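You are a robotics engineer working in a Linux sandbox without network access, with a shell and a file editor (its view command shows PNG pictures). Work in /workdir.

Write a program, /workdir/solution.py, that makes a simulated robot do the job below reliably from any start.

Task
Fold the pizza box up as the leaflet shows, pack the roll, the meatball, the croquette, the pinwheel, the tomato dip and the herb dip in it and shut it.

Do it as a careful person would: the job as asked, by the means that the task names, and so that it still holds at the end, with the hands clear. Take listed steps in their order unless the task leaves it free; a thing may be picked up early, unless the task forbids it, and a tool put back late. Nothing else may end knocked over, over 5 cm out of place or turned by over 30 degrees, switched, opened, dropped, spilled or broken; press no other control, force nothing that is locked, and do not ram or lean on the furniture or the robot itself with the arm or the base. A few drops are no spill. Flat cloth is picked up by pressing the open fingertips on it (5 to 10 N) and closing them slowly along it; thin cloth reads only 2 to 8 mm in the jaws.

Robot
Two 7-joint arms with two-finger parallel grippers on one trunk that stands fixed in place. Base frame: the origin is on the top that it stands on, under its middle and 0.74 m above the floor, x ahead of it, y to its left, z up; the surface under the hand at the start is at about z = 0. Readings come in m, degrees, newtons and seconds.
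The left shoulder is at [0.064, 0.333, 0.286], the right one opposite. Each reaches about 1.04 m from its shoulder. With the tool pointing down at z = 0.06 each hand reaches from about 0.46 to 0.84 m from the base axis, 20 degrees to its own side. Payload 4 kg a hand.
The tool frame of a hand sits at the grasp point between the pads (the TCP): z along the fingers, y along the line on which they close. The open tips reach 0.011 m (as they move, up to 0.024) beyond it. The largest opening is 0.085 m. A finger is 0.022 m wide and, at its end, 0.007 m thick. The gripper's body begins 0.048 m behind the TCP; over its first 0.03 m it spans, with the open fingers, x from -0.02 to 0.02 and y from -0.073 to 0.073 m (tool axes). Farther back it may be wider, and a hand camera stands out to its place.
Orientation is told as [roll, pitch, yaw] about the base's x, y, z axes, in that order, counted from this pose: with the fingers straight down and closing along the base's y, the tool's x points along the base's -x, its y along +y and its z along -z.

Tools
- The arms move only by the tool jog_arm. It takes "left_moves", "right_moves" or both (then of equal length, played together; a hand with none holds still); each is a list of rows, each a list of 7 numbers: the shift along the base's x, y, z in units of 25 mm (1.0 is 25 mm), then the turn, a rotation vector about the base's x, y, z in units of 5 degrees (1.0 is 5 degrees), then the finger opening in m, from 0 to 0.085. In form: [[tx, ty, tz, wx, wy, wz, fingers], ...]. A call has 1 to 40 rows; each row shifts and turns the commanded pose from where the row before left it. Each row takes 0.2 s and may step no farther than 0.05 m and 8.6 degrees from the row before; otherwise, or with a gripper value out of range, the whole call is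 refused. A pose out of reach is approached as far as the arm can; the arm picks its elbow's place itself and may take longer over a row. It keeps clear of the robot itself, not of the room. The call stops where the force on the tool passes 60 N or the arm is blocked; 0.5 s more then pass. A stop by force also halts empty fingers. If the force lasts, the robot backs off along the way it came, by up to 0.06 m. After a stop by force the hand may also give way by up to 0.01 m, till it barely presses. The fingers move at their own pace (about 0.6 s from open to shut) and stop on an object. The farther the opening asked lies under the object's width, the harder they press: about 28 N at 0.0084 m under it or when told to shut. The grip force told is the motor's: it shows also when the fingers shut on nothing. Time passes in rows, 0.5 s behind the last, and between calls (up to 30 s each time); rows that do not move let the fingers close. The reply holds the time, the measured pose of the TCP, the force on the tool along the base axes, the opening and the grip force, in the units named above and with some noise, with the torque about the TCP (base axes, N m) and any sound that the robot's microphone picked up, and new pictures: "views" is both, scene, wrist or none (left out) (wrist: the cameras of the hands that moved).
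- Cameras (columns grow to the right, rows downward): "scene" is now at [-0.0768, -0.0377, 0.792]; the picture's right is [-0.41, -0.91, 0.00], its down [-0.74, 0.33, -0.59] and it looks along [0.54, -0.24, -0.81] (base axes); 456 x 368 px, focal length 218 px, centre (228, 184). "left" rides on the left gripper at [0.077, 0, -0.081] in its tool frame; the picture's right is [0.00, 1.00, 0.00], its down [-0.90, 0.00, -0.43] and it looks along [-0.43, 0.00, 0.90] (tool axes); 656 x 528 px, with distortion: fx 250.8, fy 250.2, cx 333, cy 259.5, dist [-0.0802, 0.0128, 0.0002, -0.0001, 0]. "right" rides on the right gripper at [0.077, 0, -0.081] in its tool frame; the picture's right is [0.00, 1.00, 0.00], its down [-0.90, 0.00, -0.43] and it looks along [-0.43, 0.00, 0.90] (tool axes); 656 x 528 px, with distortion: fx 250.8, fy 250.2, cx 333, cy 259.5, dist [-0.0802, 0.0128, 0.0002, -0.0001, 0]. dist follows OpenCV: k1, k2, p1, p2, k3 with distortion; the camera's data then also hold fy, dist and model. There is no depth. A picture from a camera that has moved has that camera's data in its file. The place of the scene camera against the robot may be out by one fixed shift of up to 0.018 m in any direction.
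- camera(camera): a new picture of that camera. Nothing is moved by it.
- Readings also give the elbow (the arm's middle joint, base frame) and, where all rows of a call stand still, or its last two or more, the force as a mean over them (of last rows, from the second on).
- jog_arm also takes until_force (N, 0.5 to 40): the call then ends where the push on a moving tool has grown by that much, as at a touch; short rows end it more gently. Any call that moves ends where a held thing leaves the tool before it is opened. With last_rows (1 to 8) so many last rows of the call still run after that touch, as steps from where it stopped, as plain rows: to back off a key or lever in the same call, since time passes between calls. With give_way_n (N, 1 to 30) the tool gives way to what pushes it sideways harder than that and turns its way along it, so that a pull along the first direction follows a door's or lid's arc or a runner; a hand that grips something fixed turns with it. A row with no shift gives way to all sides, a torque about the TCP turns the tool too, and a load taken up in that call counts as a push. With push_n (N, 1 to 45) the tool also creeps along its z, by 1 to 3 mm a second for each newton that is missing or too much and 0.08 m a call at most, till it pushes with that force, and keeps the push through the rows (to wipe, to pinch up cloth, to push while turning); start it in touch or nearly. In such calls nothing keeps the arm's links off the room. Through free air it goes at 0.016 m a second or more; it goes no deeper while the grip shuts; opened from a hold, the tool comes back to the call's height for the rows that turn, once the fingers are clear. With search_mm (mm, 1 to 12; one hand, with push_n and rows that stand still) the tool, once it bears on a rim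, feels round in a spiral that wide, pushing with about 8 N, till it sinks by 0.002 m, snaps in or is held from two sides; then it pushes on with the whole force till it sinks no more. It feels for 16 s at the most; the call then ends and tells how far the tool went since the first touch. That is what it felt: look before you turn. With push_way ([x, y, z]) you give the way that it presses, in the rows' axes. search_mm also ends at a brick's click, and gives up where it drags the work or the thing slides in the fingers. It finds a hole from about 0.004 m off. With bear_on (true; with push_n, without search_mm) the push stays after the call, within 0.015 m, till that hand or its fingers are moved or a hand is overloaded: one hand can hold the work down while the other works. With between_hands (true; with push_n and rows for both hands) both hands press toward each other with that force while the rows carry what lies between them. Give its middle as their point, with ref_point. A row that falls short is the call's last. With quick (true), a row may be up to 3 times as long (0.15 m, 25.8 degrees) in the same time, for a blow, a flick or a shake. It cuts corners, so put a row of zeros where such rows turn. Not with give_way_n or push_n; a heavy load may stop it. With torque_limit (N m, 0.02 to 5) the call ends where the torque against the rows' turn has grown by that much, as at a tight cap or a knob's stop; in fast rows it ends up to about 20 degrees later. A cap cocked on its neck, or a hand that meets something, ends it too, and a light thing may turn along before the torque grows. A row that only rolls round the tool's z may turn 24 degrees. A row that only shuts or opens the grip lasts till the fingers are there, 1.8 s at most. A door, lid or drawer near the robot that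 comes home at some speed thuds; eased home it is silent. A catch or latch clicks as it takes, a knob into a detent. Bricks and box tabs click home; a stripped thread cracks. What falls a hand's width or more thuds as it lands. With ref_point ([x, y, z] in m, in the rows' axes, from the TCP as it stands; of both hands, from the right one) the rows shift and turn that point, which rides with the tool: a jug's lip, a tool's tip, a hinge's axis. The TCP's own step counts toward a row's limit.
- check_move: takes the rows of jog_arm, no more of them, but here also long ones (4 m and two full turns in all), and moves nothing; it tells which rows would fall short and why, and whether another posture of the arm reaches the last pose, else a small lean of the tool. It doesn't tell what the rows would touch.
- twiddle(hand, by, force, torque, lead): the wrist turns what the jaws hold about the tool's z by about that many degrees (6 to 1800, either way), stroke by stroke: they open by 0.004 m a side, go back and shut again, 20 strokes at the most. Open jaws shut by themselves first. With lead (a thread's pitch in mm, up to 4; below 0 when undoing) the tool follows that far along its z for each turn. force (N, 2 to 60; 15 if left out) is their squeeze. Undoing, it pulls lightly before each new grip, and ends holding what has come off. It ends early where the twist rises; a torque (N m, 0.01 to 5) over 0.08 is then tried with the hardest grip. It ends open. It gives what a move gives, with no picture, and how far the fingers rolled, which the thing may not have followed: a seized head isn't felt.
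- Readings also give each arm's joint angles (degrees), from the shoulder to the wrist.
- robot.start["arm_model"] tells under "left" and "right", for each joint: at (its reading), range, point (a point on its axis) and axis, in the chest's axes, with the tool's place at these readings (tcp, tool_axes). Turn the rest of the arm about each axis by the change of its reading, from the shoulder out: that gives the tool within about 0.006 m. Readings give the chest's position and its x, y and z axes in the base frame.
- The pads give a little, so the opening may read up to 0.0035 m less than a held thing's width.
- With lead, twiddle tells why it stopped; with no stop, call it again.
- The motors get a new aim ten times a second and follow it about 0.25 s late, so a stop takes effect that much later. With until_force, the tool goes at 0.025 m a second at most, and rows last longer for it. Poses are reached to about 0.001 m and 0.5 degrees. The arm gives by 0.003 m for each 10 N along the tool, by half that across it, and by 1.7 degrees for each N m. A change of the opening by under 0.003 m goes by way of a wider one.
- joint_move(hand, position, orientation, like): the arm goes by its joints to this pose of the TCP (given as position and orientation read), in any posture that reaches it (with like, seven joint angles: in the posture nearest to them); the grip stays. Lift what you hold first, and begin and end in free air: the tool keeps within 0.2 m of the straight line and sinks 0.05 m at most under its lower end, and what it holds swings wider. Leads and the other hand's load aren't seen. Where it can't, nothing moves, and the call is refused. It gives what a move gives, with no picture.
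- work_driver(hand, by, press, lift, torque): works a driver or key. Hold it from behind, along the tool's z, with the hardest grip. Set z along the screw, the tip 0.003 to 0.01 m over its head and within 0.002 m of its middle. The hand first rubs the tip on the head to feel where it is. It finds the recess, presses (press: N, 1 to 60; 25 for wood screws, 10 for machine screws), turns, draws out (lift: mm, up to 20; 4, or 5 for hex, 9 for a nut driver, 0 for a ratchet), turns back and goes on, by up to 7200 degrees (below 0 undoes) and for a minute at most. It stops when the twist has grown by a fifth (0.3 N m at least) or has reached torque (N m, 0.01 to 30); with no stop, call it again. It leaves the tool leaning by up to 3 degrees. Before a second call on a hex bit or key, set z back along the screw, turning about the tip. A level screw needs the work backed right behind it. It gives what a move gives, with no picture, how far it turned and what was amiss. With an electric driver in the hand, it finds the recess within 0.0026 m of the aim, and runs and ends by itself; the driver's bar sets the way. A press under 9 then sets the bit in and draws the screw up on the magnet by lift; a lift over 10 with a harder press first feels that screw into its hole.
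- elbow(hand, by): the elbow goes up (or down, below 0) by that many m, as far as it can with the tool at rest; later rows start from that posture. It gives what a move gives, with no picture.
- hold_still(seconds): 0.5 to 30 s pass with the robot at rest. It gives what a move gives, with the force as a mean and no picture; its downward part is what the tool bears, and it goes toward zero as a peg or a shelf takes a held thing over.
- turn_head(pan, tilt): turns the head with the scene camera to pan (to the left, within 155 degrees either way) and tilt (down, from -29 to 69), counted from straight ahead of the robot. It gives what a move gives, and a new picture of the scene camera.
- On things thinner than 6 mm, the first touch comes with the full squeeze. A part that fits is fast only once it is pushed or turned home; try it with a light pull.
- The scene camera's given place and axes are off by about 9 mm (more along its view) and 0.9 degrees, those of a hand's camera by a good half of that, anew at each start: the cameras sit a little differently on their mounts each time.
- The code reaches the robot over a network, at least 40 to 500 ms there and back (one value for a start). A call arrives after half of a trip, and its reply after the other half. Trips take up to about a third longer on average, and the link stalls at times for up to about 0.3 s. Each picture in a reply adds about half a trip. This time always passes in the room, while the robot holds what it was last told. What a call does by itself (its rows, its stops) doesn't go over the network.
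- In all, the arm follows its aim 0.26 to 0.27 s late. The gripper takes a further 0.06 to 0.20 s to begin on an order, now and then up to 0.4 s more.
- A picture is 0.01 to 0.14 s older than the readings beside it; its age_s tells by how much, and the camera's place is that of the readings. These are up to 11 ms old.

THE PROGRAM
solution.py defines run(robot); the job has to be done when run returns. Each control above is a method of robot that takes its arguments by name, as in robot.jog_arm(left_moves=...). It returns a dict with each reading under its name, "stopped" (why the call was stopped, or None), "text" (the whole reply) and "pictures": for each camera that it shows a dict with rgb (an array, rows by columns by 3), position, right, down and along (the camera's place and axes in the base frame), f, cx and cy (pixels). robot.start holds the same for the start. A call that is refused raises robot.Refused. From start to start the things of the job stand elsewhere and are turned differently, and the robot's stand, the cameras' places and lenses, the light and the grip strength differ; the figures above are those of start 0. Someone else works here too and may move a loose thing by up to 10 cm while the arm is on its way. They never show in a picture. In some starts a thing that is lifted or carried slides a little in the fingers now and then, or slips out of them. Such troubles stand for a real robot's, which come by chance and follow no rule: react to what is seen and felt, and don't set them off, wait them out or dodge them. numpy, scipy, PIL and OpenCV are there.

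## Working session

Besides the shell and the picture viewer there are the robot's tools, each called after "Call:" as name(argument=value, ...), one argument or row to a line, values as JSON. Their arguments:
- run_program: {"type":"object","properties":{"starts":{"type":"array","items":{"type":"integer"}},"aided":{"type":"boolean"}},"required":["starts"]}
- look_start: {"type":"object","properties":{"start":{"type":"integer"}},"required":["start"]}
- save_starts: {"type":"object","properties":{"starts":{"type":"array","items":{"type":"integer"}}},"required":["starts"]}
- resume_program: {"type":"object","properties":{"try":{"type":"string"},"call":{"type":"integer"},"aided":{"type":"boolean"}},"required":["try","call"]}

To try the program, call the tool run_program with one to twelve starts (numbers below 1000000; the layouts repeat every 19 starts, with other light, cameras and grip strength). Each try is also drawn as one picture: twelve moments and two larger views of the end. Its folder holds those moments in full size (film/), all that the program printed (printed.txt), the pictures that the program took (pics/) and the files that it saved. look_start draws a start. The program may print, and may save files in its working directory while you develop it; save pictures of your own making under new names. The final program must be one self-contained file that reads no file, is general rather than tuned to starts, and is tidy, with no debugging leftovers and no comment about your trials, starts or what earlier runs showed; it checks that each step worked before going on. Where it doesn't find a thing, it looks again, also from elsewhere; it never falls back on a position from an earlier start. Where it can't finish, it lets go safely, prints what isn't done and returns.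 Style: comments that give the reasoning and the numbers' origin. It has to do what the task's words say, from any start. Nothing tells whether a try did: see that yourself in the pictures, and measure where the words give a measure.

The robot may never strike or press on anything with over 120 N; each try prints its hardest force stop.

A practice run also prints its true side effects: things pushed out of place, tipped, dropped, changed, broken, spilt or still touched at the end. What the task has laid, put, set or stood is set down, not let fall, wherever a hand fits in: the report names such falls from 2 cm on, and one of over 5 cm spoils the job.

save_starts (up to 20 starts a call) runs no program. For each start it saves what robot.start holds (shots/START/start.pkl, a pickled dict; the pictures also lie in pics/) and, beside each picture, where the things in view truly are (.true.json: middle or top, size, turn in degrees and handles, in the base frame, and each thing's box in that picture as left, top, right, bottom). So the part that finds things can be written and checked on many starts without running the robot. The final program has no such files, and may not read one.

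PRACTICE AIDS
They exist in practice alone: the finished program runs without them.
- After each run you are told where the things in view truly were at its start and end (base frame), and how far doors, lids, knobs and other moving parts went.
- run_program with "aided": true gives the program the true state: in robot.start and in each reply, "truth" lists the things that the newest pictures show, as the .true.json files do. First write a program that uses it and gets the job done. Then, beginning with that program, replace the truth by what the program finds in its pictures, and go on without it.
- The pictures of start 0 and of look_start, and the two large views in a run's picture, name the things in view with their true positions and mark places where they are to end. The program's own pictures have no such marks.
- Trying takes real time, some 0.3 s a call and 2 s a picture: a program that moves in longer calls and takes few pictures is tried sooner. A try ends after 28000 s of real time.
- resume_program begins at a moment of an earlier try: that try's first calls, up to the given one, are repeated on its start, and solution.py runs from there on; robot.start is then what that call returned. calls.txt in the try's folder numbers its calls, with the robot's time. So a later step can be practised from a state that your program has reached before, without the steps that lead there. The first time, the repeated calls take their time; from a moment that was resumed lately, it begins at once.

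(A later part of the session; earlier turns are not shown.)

Call:
run_program(
  starts=[3,6,9,10,12,13,15,16],
  aided=true,
)

```text
start 3: the program ran to its end; ended at 1463 s after 765 calls; force stops 0; side effects: none; picture: runs/060_start3/film.png
truly, at the start (base frame, m): pizza box middle [0.247, -0.353, 0.002], turned 76.0 degrees; roll middle [0.279, -0.558, 0.019], turned 66.0 degrees; pizza box inside top [0.245, -0.353, 0.003], turned 76.0 degrees; meatball middle [0.211, -0.535, 0.019], turned 66.0 degrees; croquette middle [0.253, -0.634, 0.017], turned 66.0 degrees; pinwheel middle [0.185, -0.61, 0.014], turned 66.0 degrees; tomato dip middle [0.343, -0.105, 0.015], turned 113.0 degrees; herb dip middle [0.139, -0.047, 0.015], turned -104.0 degrees; pizza box leaflet middle [-0.035, -0.736, 0.133], turned 74.0 degrees; baking tray middle [0.232, -0.584, 0.006], turned 161.0 degrees; pizza box left side middle [0.219, -0.466, 0.002], turned to 0.0 degrees (shut 90.0, open 0.0); pizza box left back ear middle [0.126, -0.443, 0.002], turned to 0.0 degrees (shut 90.0, open 0.0); pizza box left front ear middle [0.314, -0.49, 0.002], turned to 0.0 degrees (shut 90.0, open 0.0); pin wheel middle [0.3, 0.06, 0.006], turned -79.0 degrees; pizza box left lid wing middle [0.036, -0.411, 0.002], turned to 0.0 degrees (shut 90.0, open 0.0); pin wheel middle [0.3, 0.15, 0.006], turned -90.0 degrees
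truly, at the end (base frame, m): pizza box inside top [0.354, -0.107, 0.003], turned 124.0 degrees; pizza box wall top middle [0.417, -0.065, 0.042], turned to 85.0 degrees (shut 90.0, open 0.0); pizza box lid middle [0.352, -0.108, 0.038], turned to 92.2 degrees (shut 90.0, open 0.0); pizza box inner wall middle [0.414, -0.067, 0.023], turned to 94.0 degrees (shut 90.0, open 0.0); pizza box front wall middle [0.42, -0.063, 0.022], turned to 89.3 degrees (shut 90.0, open 0.0); pizza box lid flap middle [0.409, -0.07, 0.019], turned to 97.6 degrees (shut 90.0, open 0.0); pizza box left lid wing middle [0.405, -0.184, 0.023], turned to 87.2 degrees (shut 90.0, open 0.0); pizza box left side middle [0.409, -0.186, 0.022], turned to 89.4 degrees (shut 90.0, open 0.0); pizza box right lid wing middle [0.302, -0.03, 0.023], turned to 87.2 degrees (shut 90.0, open 0.0); pizza box right side middle [0.302, -0.025, 0.022], turned to 89.8 degrees (shut 90.0, open 0.0); pizza box back wall middle [0.292, -0.148, 0.022], turned to 90.6 degrees (shut 90.0, open 0.0); pin wheel middle [0.3, 0.06, 0.006], turned -79.0 degrees; pin wheel middle [0.21, 0.06, 0.006], turned -57.0 degrees; pin wheel middle [0.3, 0.15, 0.006], turned -90.0 degrees; pin wheel middle [0.21, 0.15, 0.006], turned -68.0 degrees; pin wheel middle [0.12, 0.06, 0.006], turned -35.0 degrees
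truly, parts that move: pizza box left side turns from 90 (shut) to 0 (open) degrees: 0 at the start, 0 to 158.6 on the way, 89.4 at the end; pizza box left back ear turns from 90 (shut) to 0 (open) degrees: 0 at the start, -70.6 to 171.8 on the way, 90.3 at the end; pizza box left front ear turns from 90 (shut) to 0 (open) degrees: 0 at the start, -70.6 to 172 on the way, 89.5 at the end; pizza box left lid wing turns from 90 (shut) to 0 (open) degrees: 0 at the start, 0 to 87.2 on the way, 87.2 at the end; pizza box front wall turns from 90 (shut) to 0 (open) degrees: -0 at the start, -0.1 to 91.9 on the way, 89.3 at the end; pizza box wall top turns from 90 (shut) to 0 (open) degrees: -0 at the start, -0.1 to 97.7 on the way, 85 at the end; pizza box inner wall turns from 90 (shut) to 0 (open) degrees: 0 at the start, -0.3 to 109.1 on the way, 94 at the end; pizza box right front ear turns from 90 (shut) to 0 (open) degrees: 0 at the start, -69 to 169.7 on the way, 89.5 at the end

start 6: the program ran to its end; ended at 1711 s after 777 calls; force stops 0; side effects: none; picture: runs/060_start6/film.png
truly, at the start (base frame, m): pizza box middle [0.22, -0.276, 0.002], turned 76.0 degrees; roll middle [0.165, -0.533, 0.019], turned 124.0 degrees; pizza box inside top [0.218, -0.276, 0.003], turned 76.0 degrees; meatball middle [0.11, -0.578, 0.019], turned 124.0 degrees; croquette middle [0.216, -0.595, 0.017], turned 124.0 degrees; pinwheel middle [0.16, -0.64, 0.014], turned 124.0 degrees; tomato dip middle [0.365, -0.117, 0.015], turned 67.0 degrees; herb dip middle [0.15, -0.023, 0.015], turned -91.0 degrees; pizza box leaflet middle [-0.08, -0.638, 0.133], turned 96.0 degrees; baking tray middle [0.163, -0.587, 0.006], turned -141.0 degrees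; pizza box right front ear middle [0.343, -0.188, 0.002], turned to 0.0 degrees (shut 90.0, open 0.0); pin wheel middle [0.3, 0.11, 0.006], turned -79.0 degrees; pizza box right side middle [0.248, -0.163, 0.002], turned to 0.0 degrees (shut 90.0, open 0.0); pizza box inner wall middle [0.358, -0.312, 0.002], turned to 0.0 degrees (shut 90.0, open 0.0); pizza box wall top middle [0.336, -0.306, 0.002], turned to -0.0 degrees (shut 90.0, open 0.0); pizza box front wall middle [0.313, -0.3, 0.002], turned to -0.0 degrees (shut 90.0, open 0.0)
truly, at the end (base frame, m): pizza box inside top [0.366, -0.065, 0.003], turned 128.0 degrees; pizza box wall top middle [0.425, -0.019, 0.042], turned to 83.3 degrees (shut 90.0, open 0.0); pizza box lid middle [0.364, -0.067, 0.038], turned to 92.2 degrees (shut 90.0, open 0.0); pizza box inner wall middle [0.422, -0.021, 0.023], turned to 95.6 degrees (shut 90.0, open 0.0); pizza box front wall middle [0.428, -0.017, 0.022], turned to 89.3 degrees (shut 90.0, open 0.0); pizza box lid flap middle [0.417, -0.025, 0.019], turned to 99.0 degrees (shut 90.0, open 0.0); pizza box left lid wing middle [0.423, -0.139, 0.023], turned to 87.2 degrees (shut 90.0, open 0.0); pizza box left side middle [0.428, -0.14, 0.022], turned to 89.7 degrees (shut 90.0, open 0.0); pizza box right lid wing middle [0.308, 0.007, 0.023], turned to 87.2 degrees (shut 90.0, open 0.0); pizza box right side middle [0.308, 0.011, 0.022], turned to 89.7 degrees (shut 90.0, open 0.0); pizza box back wall middle [0.308, -0.112, 0.022], turned to 90.6 degrees (shut 90.0, open 0.0); pin wheel middle [0.3, 0.11, 0.006], turned -79.0 degrees; pin wheel middle [0.21, 0.11, 0.006], turned -57.0 degrees; pin wheel middle [0.3, 0.2, 0.006], turned -90.0 degrees; pin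 wheel middle [0.21, 0.2, 0.006], turned -68.0 degrees; pin wheel middle [0.12, 0.11, 0.006], turned -35.0 degrees
truly, parts that move: pizza box right front ear turns from 90 (shut) to 0 (open) degrees: 0 at the start, -70.4 to 171.5 on the way, 89.5 at the end; pizza box right side turns from 90 (shut) to 0 (open) degrees: 0 at the start, 0 to 158.2 on the way, 89.7 at the end; pizza box inner wall turns from 90 (shut) to 0 (open) degrees: 0 at the start, -1.4 to 109.1 on the way, 95.6 at the end; pizza box wall top turns from 90 (shut) to 0 (open) degrees: -0 at the start, -0 to 98.6 on the way, 83.3 at the end; pizza box front wall turns from 90 (shut) to 0 (open) degrees: -0 at the start, -0.1 to 90.8 on the way, 89.3 at the end; pizza box left front ear turns from 90 (shut) to 0 (open) degrees: 0 at the start, -74.6 to 172 on the way, 89.5 at the end; pizza box left side turns from 90 (shut) to 0 (open) degrees: 0 at the start, 0 to 159.5 on the way, 89.7 at the end; pizza box right back ear turns from 90 (shut) to 0 (open) degrees: 0 at the start, -70.3 to 171 on the way, 91 at the end

start 9: the program ran to its end; ended at 1808 s after 855 calls; force stops 1, the hardest at 60 N; side effects: none; picture: runs/060_start9/film.png
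truly, at the start (base frame, m): pizza box middle [0.255, -0.318, 0.002], turned 62.0 degrees; roll middle [0.244, -0.571, 0.019], turned 54.0 degrees; pizza box inside top [0.254, -0.318, 0.003], turned 62.0 degrees; meatball middle [0.182, -0.534, 0.019], turned 54.0 degrees; croquette middle [0.204, -0.64, 0.017], turned 54.0 degrees; pinwheel middle [0.142, -0.603, 0.014], turned 54.0 degrees; tomato dip middle [0.289, -0.106, 0.015], turned -108.0 degrees; herb dip middle [0.277, -0.027, 0.015], turned -110.0 degrees; pizza box leaflet middle [-0.071, -0.641, 0.133], turned 98.0 degrees; pin wheel middle [0.3, 0.11, 0.006], turned -79.0 degrees; pizza box right side middle [0.311, -0.216, 0.002], turned to 0.0 degrees (shut 90.0, open 0.0); pizza box right back ear middle [0.226, -0.17, 0.002], turned to 0.0 degrees (shut 90.0, open 0.0); pin wheel middle [0.21, 0.11, 0.006], turned -57.0 degrees; baking tray middle [0.193, -0.587, 0.006], turned 149.0 degrees; pizza box right front ear middle [0.397, -0.262, 0.002], turned to 0.0 degrees (shut 90.0, open 0.0); pin wheel middle [0.3, 0.2, 0.006], turned -90.0 degrees
truly, at the end (base frame, m): pizza box inside top [0.348, -0.046, 0.003], turned 164.0 degrees; pizza box wall top middle [0.368, 0.026, 0.042], turned to 87.2 degrees (shut 90.0, open 0.0); pizza box lid middle [0.347, -0.049, 0.038], turned to 92.2 degrees (shut 90.0, open 0.0); pizza box inner wall middle [0.367, 0.023, 0.022], turned to 91.7 degrees (shut 90.0, open 0.0); pizza box front wall middle [0.369, 0.03, 0.022], turned to 89.2 degrees (shut 90.0, open 0.0); pizza box left lid wing middle [0.437, -0.072, 0.023], turned to 87.2 degrees (shut 90.0, open 0.0); pizza box right lid wing middle [0.258, -0.022, 0.023], turned to 87.1 degrees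 (shut 90.0, open 0.0); pizza box left side middle [0.441, -0.07, 0.022], turned to 89.6 degrees (shut 90.0, open 0.0); pizza box right side middle [0.255, -0.019, 0.022], turned to 89.3 degrees (shut 90.0, open 0.0); pizza box back wall middle [0.328, -0.118, 0.022], turned to 90.5 degrees (shut 90.0, open 0.0); pin wheel middle [0.3, 0.11, 0.006], turned -79.0 degrees; pin wheel middle [0.21, 0.11, 0.006], turned -57.0 degrees; pin wheel middle [0.3, 0.2, 0.006], turned -90.0 degrees; pin wheel middle [0.21, 0.2, 0.006], turned -68.0 degrees; pin wheel middle [0.12, 0.11, 0.006], turned -35.0 degrees; wheel spacer middle [0.325, 0.29, 0.005], turned -90.0 degrees
truly, parts that move: pizza box right side turns from 90 (shut) to 0 (open) degrees: 0 at the start, 0 to 158.5 on the way, 89.3 at the end; pizza box right back ear turns from 90 (shut) to 0 (open) degrees: 0 at the start, -71.2 to 171.7 on the way, 90.5 at the end; pizza box right front ear turns from 90 (shut) to 0 (open) degrees: 0 at the start, -71.3 to 171.3 on the way, 89.5 at the end; pizza box wall top turns from 90 (shut) to 0 (open) degrees: -0 at the start, -0 to 98.6 on the way, 87.2 at the end; pizza box front wall turns from 90 (shut) to 0 (open) degrees: -0 at the start, -0.1 to 90.7 on the way, 89.2 at the end; pizza box inner wall turns from 90 (shut) to 0 (open) degrees: 0 at the start, -1.4 to 109 on the way, 91.7 at the end; pizza box left front ear turns from 90 (shut) to 0 (open) degrees: 0 at the start, -73.5 to 171.9 on the way, 89.5 at the end; pizza box left side turns from 90 (shut) to 0 (open) degrees: 0 at the start, 0 to 159.2 on the way, 89.6 at the end
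Trying again: a move was stopped: stopped in row 31 (left hand): the force on the tool passed its limit at 60 N (the readings are from after the stop); the commanded pose is now the measured one
Trying again: the tomato dip is not between the fingers

start 10: the program ran to its end; ended at 1540 s after 820 calls; force stops 0; side effects: none; picture: runs/060_start10/film.png
truly, at the start (base frame, m): pizza box middle [0.22, -0.289, 0.002], turned 84.0 degrees; roll middle [0.189, -0.584, 0.019], turned -90.0 degrees; pizza box inside top [0.218, -0.288, 0.003], turned 84.0 degrees; meatball middle [0.26, -0.577, 0.019], turned -90.0 degrees; croquette middle [0.181, -0.504, 0.017], turned -90.0 degrees; pinwheel middle [0.253, -0.498, 0.014], turned -90.0 degrees; tomato dip middle [0.302, -0.101, 0.015], turned -126.0 degrees; herb dip middle [0.119, -0.096, 0.015], turned 20.0 degrees; pizza box right front ear middle [0.329, -0.183, 0.002], turned to 0.0 degrees (shut 90.0, open 0.0); pizza box right side middle [0.232, -0.172, 0.002], turned to 0.0 degrees (shut 90.0, open 0.0); pin wheel middle [0.25, 0.11, 0.006], turned -79.0 degrees; pizza box leaflet middle [-0.044, -0.639, 0.133], turned 102.0 degrees; baking tray middle [0.221, -0.541, 0.006], turned 5.0 degrees; pizza box wall top middle [0.339, -0.301, 0.002], turned to -0.0 degrees (shut 90.0, open 0.0); pizza box inner wall middle [0.362, -0.303, 0.002], turned to 0.0 degrees (shut 90.0, open 0.0); pizza box front wall middle [0.316, -0.298, 0.002], turned to -0.0 degrees (shut 90.0, open 0.0)
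truly, at the end (base frame, m): pizza box inside top [0.305, -0.062, 0.003], turned 157.0 degrees; pizza box wall top middle [0.334, 0.007, 0.041], turned to 91.7 degrees (shut 90.0, open 0.0); pizza box lid middle [0.304, -0.065, 0.038], turned to 92.4 degrees (shut 90.0, open 0.0); pizza box inner wall middle [0.333, 0.004, 0.022], turned to 87.3 degrees (shut 90.0, open 0.0); pizza box front wall middle [0.335, 0.01, 0.022], turned to 89.3 degrees (shut 90.0, open 0.0); pizza box lid flap middle [0.33, -0.002, 0.019], turned to 100.2 degrees (shut 90.0, open 0.0); pizza box right lid wing middle [0.219, -0.027, 0.023], turned to 87.2 degrees (shut 90.0, open 0.0); pizza box left lid wing middle [0.39, -0.099, 0.023], turned to 87.2 degrees (shut 90.0, open 0.0); pizza box left back ear middle [0.345, -0.157, 0.021], turned to 89.8 degrees (shut 90.0, open 0.0); pizza box left side middle [0.394, -0.098, 0.022], turned to 89.7 degrees (shut 90.0, open 0.0); pizza box right side middle [0.216, -0.023, 0.022], turned to 89.4 degrees (shut 90.0, open 0.0); pizza box back wall middle [0.275, -0.131, 0.022], turned to 90.5 degrees (shut 90.0, open 0.0); pin wheel middle [0.25, 0.11, 0.006], turned -79.0 degrees; pin wheel middle [0.16, 0.11, 0.006], turned -57.0 degrees; pin wheel middle [0.25, 0.2, 0.006], turned -90.0 degrees; pin wheel middle [0.16, 0.2, 0.006], turned -68.0 degrees
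truly, parts that move: pizza box right front ear turns from 90 (shut) to 0 (open) degrees: 0 at the start, -70.1 to 170.6 on the way, 89.5 at the end; pizza box right side turns from 90 (shut) to 0 (open) degrees: 0 at the start, 0 to 158.5 on the way, 89.4 at the end; pizza box wall top turns from 90 (shut) to 0 (open) degrees: -0 at the start, -0.1 to 98.6 on the way, 91.7 at the end; pizza box inner wall turns from 90 (shut) to 0 (open) degrees: 0 at the start, -1.4 to 109 on the way, 87.3 at the end; pizza box front wall turns from 90 (shut) to 0 (open) degrees: -0 at the start, -0.1 to 91 on the way, 89.3 at the end; pizza box left front ear turns from 90 (shut) to 0 (open) degrees: 0 at the start, -73.2 to 171.4 on the way, 89.5 at the end; pizza box left side turns from 90 (shut) to 0 (open) degrees: 0 at the start, 0 to 159.3 on the way, 89.7 at the end; pizza box right back ear turns from 90 (shut) to 0 (open) degrees: 0 at the start, -70 to 169.8 on the way, 89.3 at the end

start 12: the program ran to its end; ended at 939 s after 471 calls; force stops 1, the hardest at 60 N; side effects: pizza box is still touched; picture: runs/060_start12/film.png
truly, at the start (base frame, m): pizza box middle [0.216, 0.422, 0.002], turned -86.0 degrees; roll middle [0.142, 0.63, 0.019], turned -59.0 degrees; pizza box inside top [0.218, 0.422, 0.003], turned -86.0 degrees; meatball middle [0.201, 0.673, 0.019], turned -59.0 degrees; croquette middle [0.095, 0.695, 0.017], turned -59.0 degrees; pinwheel middle [0.153, 0.737, 0.014], turned -59.0 degrees; tomato dip middle [0.065, 0.16, 0.015], turned 136.0 degrees; herb dip middle [0.161, 0.191, 0.015], turned 155.0 degrees; baking tray middle [0.148, 0.684, 0.006], turned 36.0 degrees; pin wheel middle [0.28, -0.01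, 0.006], turned 145.0 degrees; pin wheel middle [0.28, -0.1, 0.006], turned 134.0 degrees; pin wheel middle [0.19, -0.01, 0.006], turned 123.0 degrees; pin wheel middle [0.19, -0.1, 0.006], turned 112.0 degrees; pizza box right back ear middle [0.321, 0.313, 0.002], turned to 0.0 degrees (shut 90.0, open 0.0); pizza box left front ear middle [0.109, 0.531, 0.002], turned to 0.0 degrees (shut 90.0, open 0.0); pizza box right lid wing middle [0.415, 0.33, 0.002], turned to 0.0 degrees (shut 90.0, open 0.0)
truly, at the end (base frame, m): pizza box middle [0.395, 0.262, 0.001], turned 39.0 degrees; pizza box inside top [0.394, 0.263, 0.003], turned 39.0 degrees; croquette middle [0.095, 0.695, 0.017], turned -59.0 degrees; pinwheel middle [0.153, 0.737, 0.014], turned -59.0 degrees; tomato dip middle [0.57, 0.479, 0.015], turned -45.0 degrees; herb dip middle [0.24, 0.79, 0.015], turned 170.0 degrees; pizza box right side middle [0.473, 0.326, 0.021], turned to 76.8 degrees (shut 90.0, open 0.0); pizza box right front ear middle [0.5, 0.254, 0.027], turned to 90.8 degrees (shut 90.0, open 0.0); pizza box left side middle [0.317, 0.198, 0.021], turned to 78.3 degrees (shut 90.0, open 0.0); pizza box front wall middle [0.456, 0.187, 0.002], turned to 0.3 degrees (shut 90.0, open 0.0); pizza box right back ear middle [0.409, 0.368, 0.026], turned to 90.6 degrees (shut 90.0, open 0.0); pizza box left front ear middle [0.381, 0.158, 0.026], turned to 93.3 degrees (shut 90.0, open 0.0); pizza box wall top middle [0.471, 0.169, 0.002], turned to -0.0 degrees (shut 90.0, open 0.0); pizza box back wall middle [0.333, 0.337, 0.002], turned to 0.2 degrees (shut 90.0, open 0.0); pizza box left back ear middle [0.288, 0.269, 0.026], turned to 90.6 degrees (shut 90.0, open 0.0); pizza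 box inner wall middle [0.485, 0.151, 0.002], turned to -0.0 degrees (shut 90.0, open 0.0)
truly, parts that move: pizza box right back ear turns from 90 (shut) to 0 (open) degrees: 0 at the start, -70.6 to 171.6 on the way, 90.6 at the end; pizza box left front ear turns from 90 (shut) to 0 (open) degrees: 0 at the start, -6.7 to 172 on the way, 93.3 at the end; pizza box right lid wing turns from 90 (shut) to 0 (open) degrees: 0 at the start, 0 to 0.1 on the way, 0.1 at the end; pizza box back wall turns from 90 (shut) to 0 (open) degrees: -0 at the start, -0.1 to 0.3 on the way, 0.2 at the end; pizza box lid turns from 90 (shut) to 0 (open) degrees: 0 at the start, -0.3 to 0 on the way, -0.1 at the end; pizza box right side turns from 90 (shut) to 0 (open) degrees: 0 at the start, 0 to 158.4 on the way, 76.8 at the end; pizza box left back ear turns from 90 (shut) to 0 (open) degrees: 0 at the start, -6.7 to 172 on the way, 90.6 at the end; pizza box left lid wing turns from 90 (shut) to 0 (open) degrees: 0 at the start, 0 to 0 on the way, 0 at the end
Trying again: a move was stopped: stopped in row 11 (left hand): the force on the tool passed its limit at 60 N (the readings are from after the stop); the commanded pose is now the measured one
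Trying again: the left side rests at only 27 degrees
Trying again: the left side has sunk
Trying again: the left side rests at only 59 degrees
Trying again: the left side rests at only 54 degrees
Trying again: the left side rests at only 51 degrees

start 13: the program ran to its end; ended at 1655 s after 789 calls; force stops 0; side effects: none; picture: runs/060_start13/film.png
truly, at the start (base frame, m): pizza box middle [0.336, -0.41, 0.002], turned 98.0 degrees; roll middle [0.154, -0.715, 0.019], turned -112.0 degrees; pizza box inside top [0.334, -0.411, 0.003], turned 98.0 degrees; meatball middle [0.223, -0.736, 0.019], turned -112.0 degrees; croquette middle [0.177, -0.639, 0.017], turned -112.0 degrees; pinwheel middle [0.246, -0.66, 0.014], turned -112.0 degrees; tomato dip middle [0.304, -0.141, 0.015], turned -159.0 degrees; herb dip middle [0.024, -0.138, 0.015], turned 136.0 degrees; pizza box leaflet middle [-0.094, -0.658, 0.133], turned 84.0 degrees; pin wheel middle [0.3, 0.06, 0.006], turned -79.0 degrees; baking tray middle [0.2, -0.688, 0.006], turned -17.0 degrees; pin wheel middle [0.21, 0.06, 0.006], turned -57.0 degrees; pin wheel middle [0.3, 0.15, 0.006], turned -90.0 degrees; pin wheel middle [0.21, 0.15, 0.006], turned -68.0 degrees; pizza box left lid wing middle [0.163, -0.544, 0.002], turned to 0.0 degrees (shut 90.0, open 0.0); pizza box right front ear middle [0.416, -0.281, 0.002], turned to 0.0 degrees (shut 90.0, open 0.0)
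truly, at the end (base frame, m): pizza box inside top [0.357, -0.083, 0.003], turned 119.0 degrees; pizza box wall top middle [0.423, -0.047, 0.042], turned to 84.6 degrees (shut 90.0, open 0.0); pizza box lid middle [0.354, -0.085, 0.038], turned to 92.2 degrees (shut 90.0, open 0.0); pizza box inner wall middle [0.419, -0.049, 0.023], turned to 94.3 degrees (shut 90.0, open 0.0); pizza box front wall middle [0.425, -0.045, 0.022], turned to 89.3 degrees (shut 90.0, open 0.0); pizza box lid flap middle [0.414, -0.051, 0.019], turned to 97.5 degrees (shut 90.0, open 0.0); pizza box left lid wing middle [0.401, -0.165, 0.023], turned to 87.2 degrees (shut 90.0, open 0.0); pizza box left side middle [0.406, -0.167, 0.022], turned to 89.4 degrees (shut 90.0, open 0.0); pizza box right side middle [0.311, 0.002, 0.022], turned to 89.3 degrees (shut 90.0, open 0.0); pizza box back wall middle [0.292, -0.12, 0.022], turned to 90.6 degrees (shut 90.0, open 0.0); pin wheel middle [0.3, 0.06, 0.006], turned -79.0 degrees; pin wheel middle [0.21, 0.06, 0.006], turned -57.0 degrees; pin wheel middle [0.3, 0.15, 0.006], turned -90.0 degrees; pin wheel middle [0.21, 0.15, 0.006], turned -68.0 degrees; pin wheel middle [0.12, 0.06, 0.006], turned -35.0 degrees; wheel spacer middle [0.325, 0.24, 0.005], turned -90.0 degrees
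truly, parts that move: pizza box left lid wing turns from 90 (shut) to 0 (open) degrees: 0 at the start, 0 to 87.2 on the way, 87.2 at the end; pizza box right front ear turns from 90 (shut) to 0 (open) degrees: 0 at the start, -69.9 to 171 on the way, 89.5 at the end; pizza box front wall turns from 90 (shut) to 0 (open) degrees: -0 at the start, -0.1 to 90.7 on the way, 89.3 at the end; pizza box back wall turns from 90 (shut) to 0 (open) degrees: -0 at the start, -0.3 to 90.7 on the way, 90.6 at the end; pizza box right side turns from 90 (shut) to 0 (open) degrees: 0 at the start, 0 to 158.1 on the way, 89.3 at the end; pizza box wall top turns from 90 (shut) to 0 (open) degrees: -0 at the start, -0.1 to 98.5 on the way, 84.6 at the end; pizza box left side turns from 90 (shut) to 0 (open) degrees: 0 at the start, 0 to 159.1 on the way, 89.4 at the end; pizza box inner wall turns from 90 (shut) to 0 (open) degrees: -0 at the start, -1.4 to 107.9 on the way, 94.3 at the end

start 15: the program ran to its end; ended at 218 s after 39 calls; force stops 0; side effects: none; picture: runs/060_start15/film.png
truly, at the start (base frame, m): pizza box middle [0.23, -0.211, 0.002], turned 74.0 degrees; roll middle [0.228, -0.501, 0.019], turned 177.0 degrees; pizza box inside top [0.229, -0.211, 0.003], turned 74.0 degrees; meatball middle [0.23, -0.573, 0.019], turned 177.0 degrees; croquette middle [0.308, -0.498, 0.017], turned 177.0 degrees; pinwheel middle [0.31, -0.57, 0.014], turned 177.0 degrees; tomato dip middle [0.17, 0.015, 0.015], turned -39.0 degrees; herb dip middle [0.327, -0.024, 0.015], turned -41.0 degrees; baking tray middle [0.269, -0.536, 0.006], turned -88.0 degrees; pizza box right front ear middle [0.356, -0.126, 0.002], turned to 0.0 degrees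 (shut 90.0, open 0.0); pizza box right side middle [0.262, -0.099, 0.002], turned to 0.0 degrees (shut 90.0, open 0.0); pizza box front wall middle [0.323, -0.238, 0.002], turned to -0.0 degrees (shut 90.0, open 0.0); pizza box wall top middle [0.346, -0.244, 0.002], turned to -0.0 degrees (shut 90.0, open 0.0); pizza box inner wall middle [0.368, -0.25, 0.002], turned to 0.0 degrees (shut 90.0, open 0.0); pin wheel middle [0.3, 0.11, 0.006], turned -79.0 degrees; pizza box right back ear middle [0.169, -0.073, 0.002], turned to 0.0 degrees (shut 90.0, open 0.0)
truly, at the end (base frame, m): pizza box middle [0.23, -0.211, 0.002], turned 74.0 degrees; roll middle [0.228, -0.501, 0.019], turned 177.0 degrees; pizza box inside top [0.229, -0.211, 0.003], turned 74.0 degrees; meatball middle [0.23, -0.573, 0.019], turned 177.0 degrees; croquette middle [0.308, -0.498, 0.017], turned 177.0 degrees; pinwheel middle [0.31, -0.57, 0.014], turned 177.0 degrees; tomato dip middle [0.17, 0.015, 0.015], turned -39.0 degrees; herb dip middle [0.327, -0.024, 0.015], turned -41.0 degrees; docker frame middle [0.2, 0.426, 0.103], turned 90.0 degrees; pizza box left front ear middle [0.293, -0.35, 0.002], turned to 0.0 degrees (shut 90.0, open 0.0); wheel spacer middle [0.325, 0.29, 0.005], turned -90.0 degrees; baking tray middle [0.269, -0.536, 0.006], turned -88.0 degrees; pizza box inner wall middle [0.368, -0.25, 0.002], turned to 0.0 degrees (shut 90.0, open 0.0); pizza box wall top middle [0.346, -0.244, 0.002], turned to -0.0 degrees (shut 90.0, open 0.0); pizza box left side middle [0.199, -0.324, 0.002], turned to 0.0 degrees (shut 90.0, open 0.0); pizza box front wall middle [0.323, -0.238, 0.002], turned to -0.0 degrees (shut 90.0, open 0.0)
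truly, parts that move: pizza box right front ear turns from 90 (shut) to 0 (open) degrees: 0 at the start, 0 to 0 on the way, 0 at the end; pizza box right side turns from 90 (shut) to 0 (open) degrees: 0 at the start, 0 to 0 on the way, 0 at the end; pizza box front wall turns from 90 (shut) to 0 (open) degrees: -0 at the start, -0 to -0 on the way, -0 at the end; pizza box wall top turns from 90 (shut) to 0 (open) degrees: -0 at the start, -0 to -0 on the way, -0 at the end; pizza box inner wall turns from 90 (shut) to 0 (open) degrees: 0 at the start, 0 to 0 on the way, 0 at the end; pizza box right back ear turns from 90 (shut) to 0 (open) degrees: 0 at the start, 0 to 0 on the way, 0 at the end; pizza box left front ear turns from 90 (shut) to 0 (open) degrees: 0 at the start, 0 to 0 on the way, 0 at the end; pizza box left side turns from 90 (shut) to 0 (open) degrees: 0 at the start, 0 to 0 on the way, 0 at the end
Trying again: there is no place where the arms can pack the tomato dip
Trying again: there is no place where the arms can pack the tomato dip
Trying again: there is no place where the arms can pack the tomato dip

start 16: the program ran to its end; ended at 1676 s after 876 calls; force stops 0; side effects: none; picture: runs/060_start16/film.png
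truly, at the start (base frame, m): pizza box middle [0.23, 0.364, 0.002], turned -92.0 degrees; roll middle [0.124, 0.724, 0.019], turned 132.0 degrees; pizza box inside top [0.232, 0.364, 0.003], turned -92.0 degrees; meatball middle [0.075, 0.671, 0.019], turned 132.0 degrees; croquette middle [0.183, 0.669, 0.017], turned 132.0 degrees; pinwheel middle [0.134, 0.616, 0.014], turned 132.0 degrees; tomato dip middle [0.089, 0.146, 0.015], turned -128.0 degrees; herb dip middle [0.365, 0.163, 0.015], turned -24.0 degrees; pin wheel middle [0.28, -0.01, 0.006], turned 145.0 degrees; baking tray middle [0.129, 0.67, 0.006], turned -133.0 degrees; pizza box right back ear middle [0.322, 0.244, 0.002], turned to 0.0 degrees (shut 90.0, open 0.0); pin wheel middle [0.28, -0.1, 0.006], turned 134.0 degrees; pizza box right lid wing middle [0.417, 0.25, 0.002], turned to 0.0 degrees (shut 90.0, open 0.0); pin wheel middle [0.19, -0.01, 0.006], turned 123.0 degrees; pizza box left front ear middle [0.136, 0.483, 0.002], turned to 0.0 degrees (shut 90.0, open 0.0); pizza box right side middle [0.226, 0.247, 0.002], turned to 0.0 degrees (shut 90.0, open 0.0)
truly, at the end (base frame, m): pizza box inside top [0.435, 0.119, 0.003], turned 77.0 degrees; pizza box wall top middle [0.508, 0.102, 0.041], turned to 92.8 degrees (shut 90.0, open 0.0); pizza box lid middle [0.432, 0.12, 0.038], turned to 92.1 degrees (shut 90.0, open 0.0); pizza box inner wall middle [0.504, 0.103, 0.022], turned to 86.2 degrees (shut 90.0, open 0.0); pizza box front wall middle [0.511, 0.102, 0.022], turned to 89.3 degrees (shut 90.0, open 0.0); pizza box lid flap middle [0.499, 0.105, 0.019], turned to 96.9 degrees (shut 90.0, open 0.0); pizza box right lid wing middle [0.454, 0.21, 0.023], turned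 to 87.2 degrees (shut 90.0, open 0.0); pizza box right side middle [0.458, 0.213, 0.022], turned to 89.6 degrees (shut 90.0, open 0.0); pizza box left lid wing middle [0.413, 0.029, 0.023], turned to 87.2 degrees (shut 90.0, open 0.0); pizza box left side middle [0.415, 0.025, 0.022], turned to 89.6 degrees (shut 90.0, open 0.0); pizza box back wall middle [0.362, 0.136, 0.022], turned to 90.6 degrees (shut 90.0, open 0.0); pin wheel middle [0.28, -0.01, 0.006], turned 145.0 degrees; pin wheel middle [0.28, -0.1, 0.006], turned 134.0 degrees; pin wheel middle [0.19, -0.01, 0.006], turned 123.0 degrees; dough docker leaflet middle [0.499, -0.26, 0.133], turned -90.0 degrees; pin wheel middle [0.19, -0.1, 0.006], turned 112.0 degrees
truly, parts that move: pizza box right back ear turns from 90 (shut) to 0 (open) degrees: 0 at the start, -71.2 to 170.4 on the way, 90.4 at the end; pizza box right lid wing turns from 90 (shut) to 0 (open) degrees: 0 at the start, 0 to 87.2 on the way, 87.2 at the end; pizza box left front ear turns from 90 (shut) to 0 (open) degrees: 0 at the start, -70.2 to 169.6 on the way, 89.5 at the end; pizza box right side turns from 90 (shut) to 0 (open) degrees: 0 at the start, 0 to 158.6 on the way, 89.6 at the end; pizza box left back ear turns from 90 (shut) to 0 (open) degrees: 0 at the start, -70.2 to 171.4 on the way, 90 at the end; pizza box back wall turns from 90 (shut) to 0 (open) degrees: -0 at the start, -0.4 to 90.7 on the way, 90.6 at the end; pizza box left lid wing turns from 90 (shut) to 0 (open) degrees: 0 at the start, 0 to 87.2 on the way, 87.2 at the end; pizza box lid turns from 90 (shut) to 0 (open) degrees: 0 at the start, -0.4 to 92.1 on the way, 92.1 at the end
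Trying again: a move was stopped: stopped in row 10 (left hand): the arm was blocked (forearm on something outside); the commanded pose is now the measured one
Trying again: a move was stopped: stopped in row 9 (left hand): the arm was blocked (forearm on something outside); the commanded pose is now the measured one
```

```bash
cd /workdir && wc -l src/*.py && cat mk.sh lg lc
```

```text
   138 src/a_geometry.py
   245 src/b_arms.py
   121 src/c_box.py
   287 src/d_sight.py
   102 src/e_things.py
   108 src/f_room.py
   258 src/g_steps.py
   166 src/h_plan.py
   344 src/i_worker.py
   352 src/j_job.py
    11 src/k_run.py
  2132 total
#!/bin/bash
# mk.sh [stop=TEXT] [detail=f,g] [RUN CALL]
cd /workdir; python3 - "$@" <<'P'
import sys,pickle,glob,zlib
o=dict(x.split('=',1) for x in sys.argv[1:] if '=' in x); a=[x for x in sys.argv[1:] if '=' not in x]; r=None
if a:
    h=pickle.load(open('runs/'+a[0].replace('_','_start')+'/hist.pkl','rb')); r=zlib.compress(pickle.dumps((h[int(a[1])],h['room'])))
open('solution.py','w').write(''.join(open(f).read() for f in sorted(glob.glob('src/[a-j]*.py')))+f'RESUME={r!r}\nSTOP={o.get("stop")!r}\nDETAIL={o.get("detail","").split(",")!r}\n'+open('dev/harness.py').read())
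P
python3 -m py_compile solution.py
#!/bin/bash
# lg RUN [from [to]] : log without quiet lines; lg -s RUNS.. : summary
cd /workdir
if [ "$1" = -s ]; then shift; for r in "$@"; do for d in runs/${r}_*; do echo "## $(basename $d): $(grep -c '^== ' $d/log.txt) marks; $(grep '^== ' $d/log.txt | tail -1)"; grep -E '^(FAILED|EXC|DONE|END)|REFUSED' $d/log.txt | cut -c1-200; done; done; exit; fi
awk -v a=${2:-0} -v b=${3:-99999} -v all=$4 '{if(match($0,/#[0-9]+/))n=substr($0,RSTART+1,RLENGTH-1)+0; if(n>=a&&n<=b&&(all!=""||substr($0,1,1)!="."))print}' runs/${1/_/_start}/log.txt | sed 's/  */ /g; s/\[ /[/g; s/ \]/]/g' | cut -c1-230
#!/bin/bash
# compact log
/workdir/lg $1 $2 $3 $4 | sed -E 's/ [0-9]+s ([a-z_]+)/ \1/; s/ w0\.[0-9]//; s/the commanded pose.*//' | cut -c1-150
```

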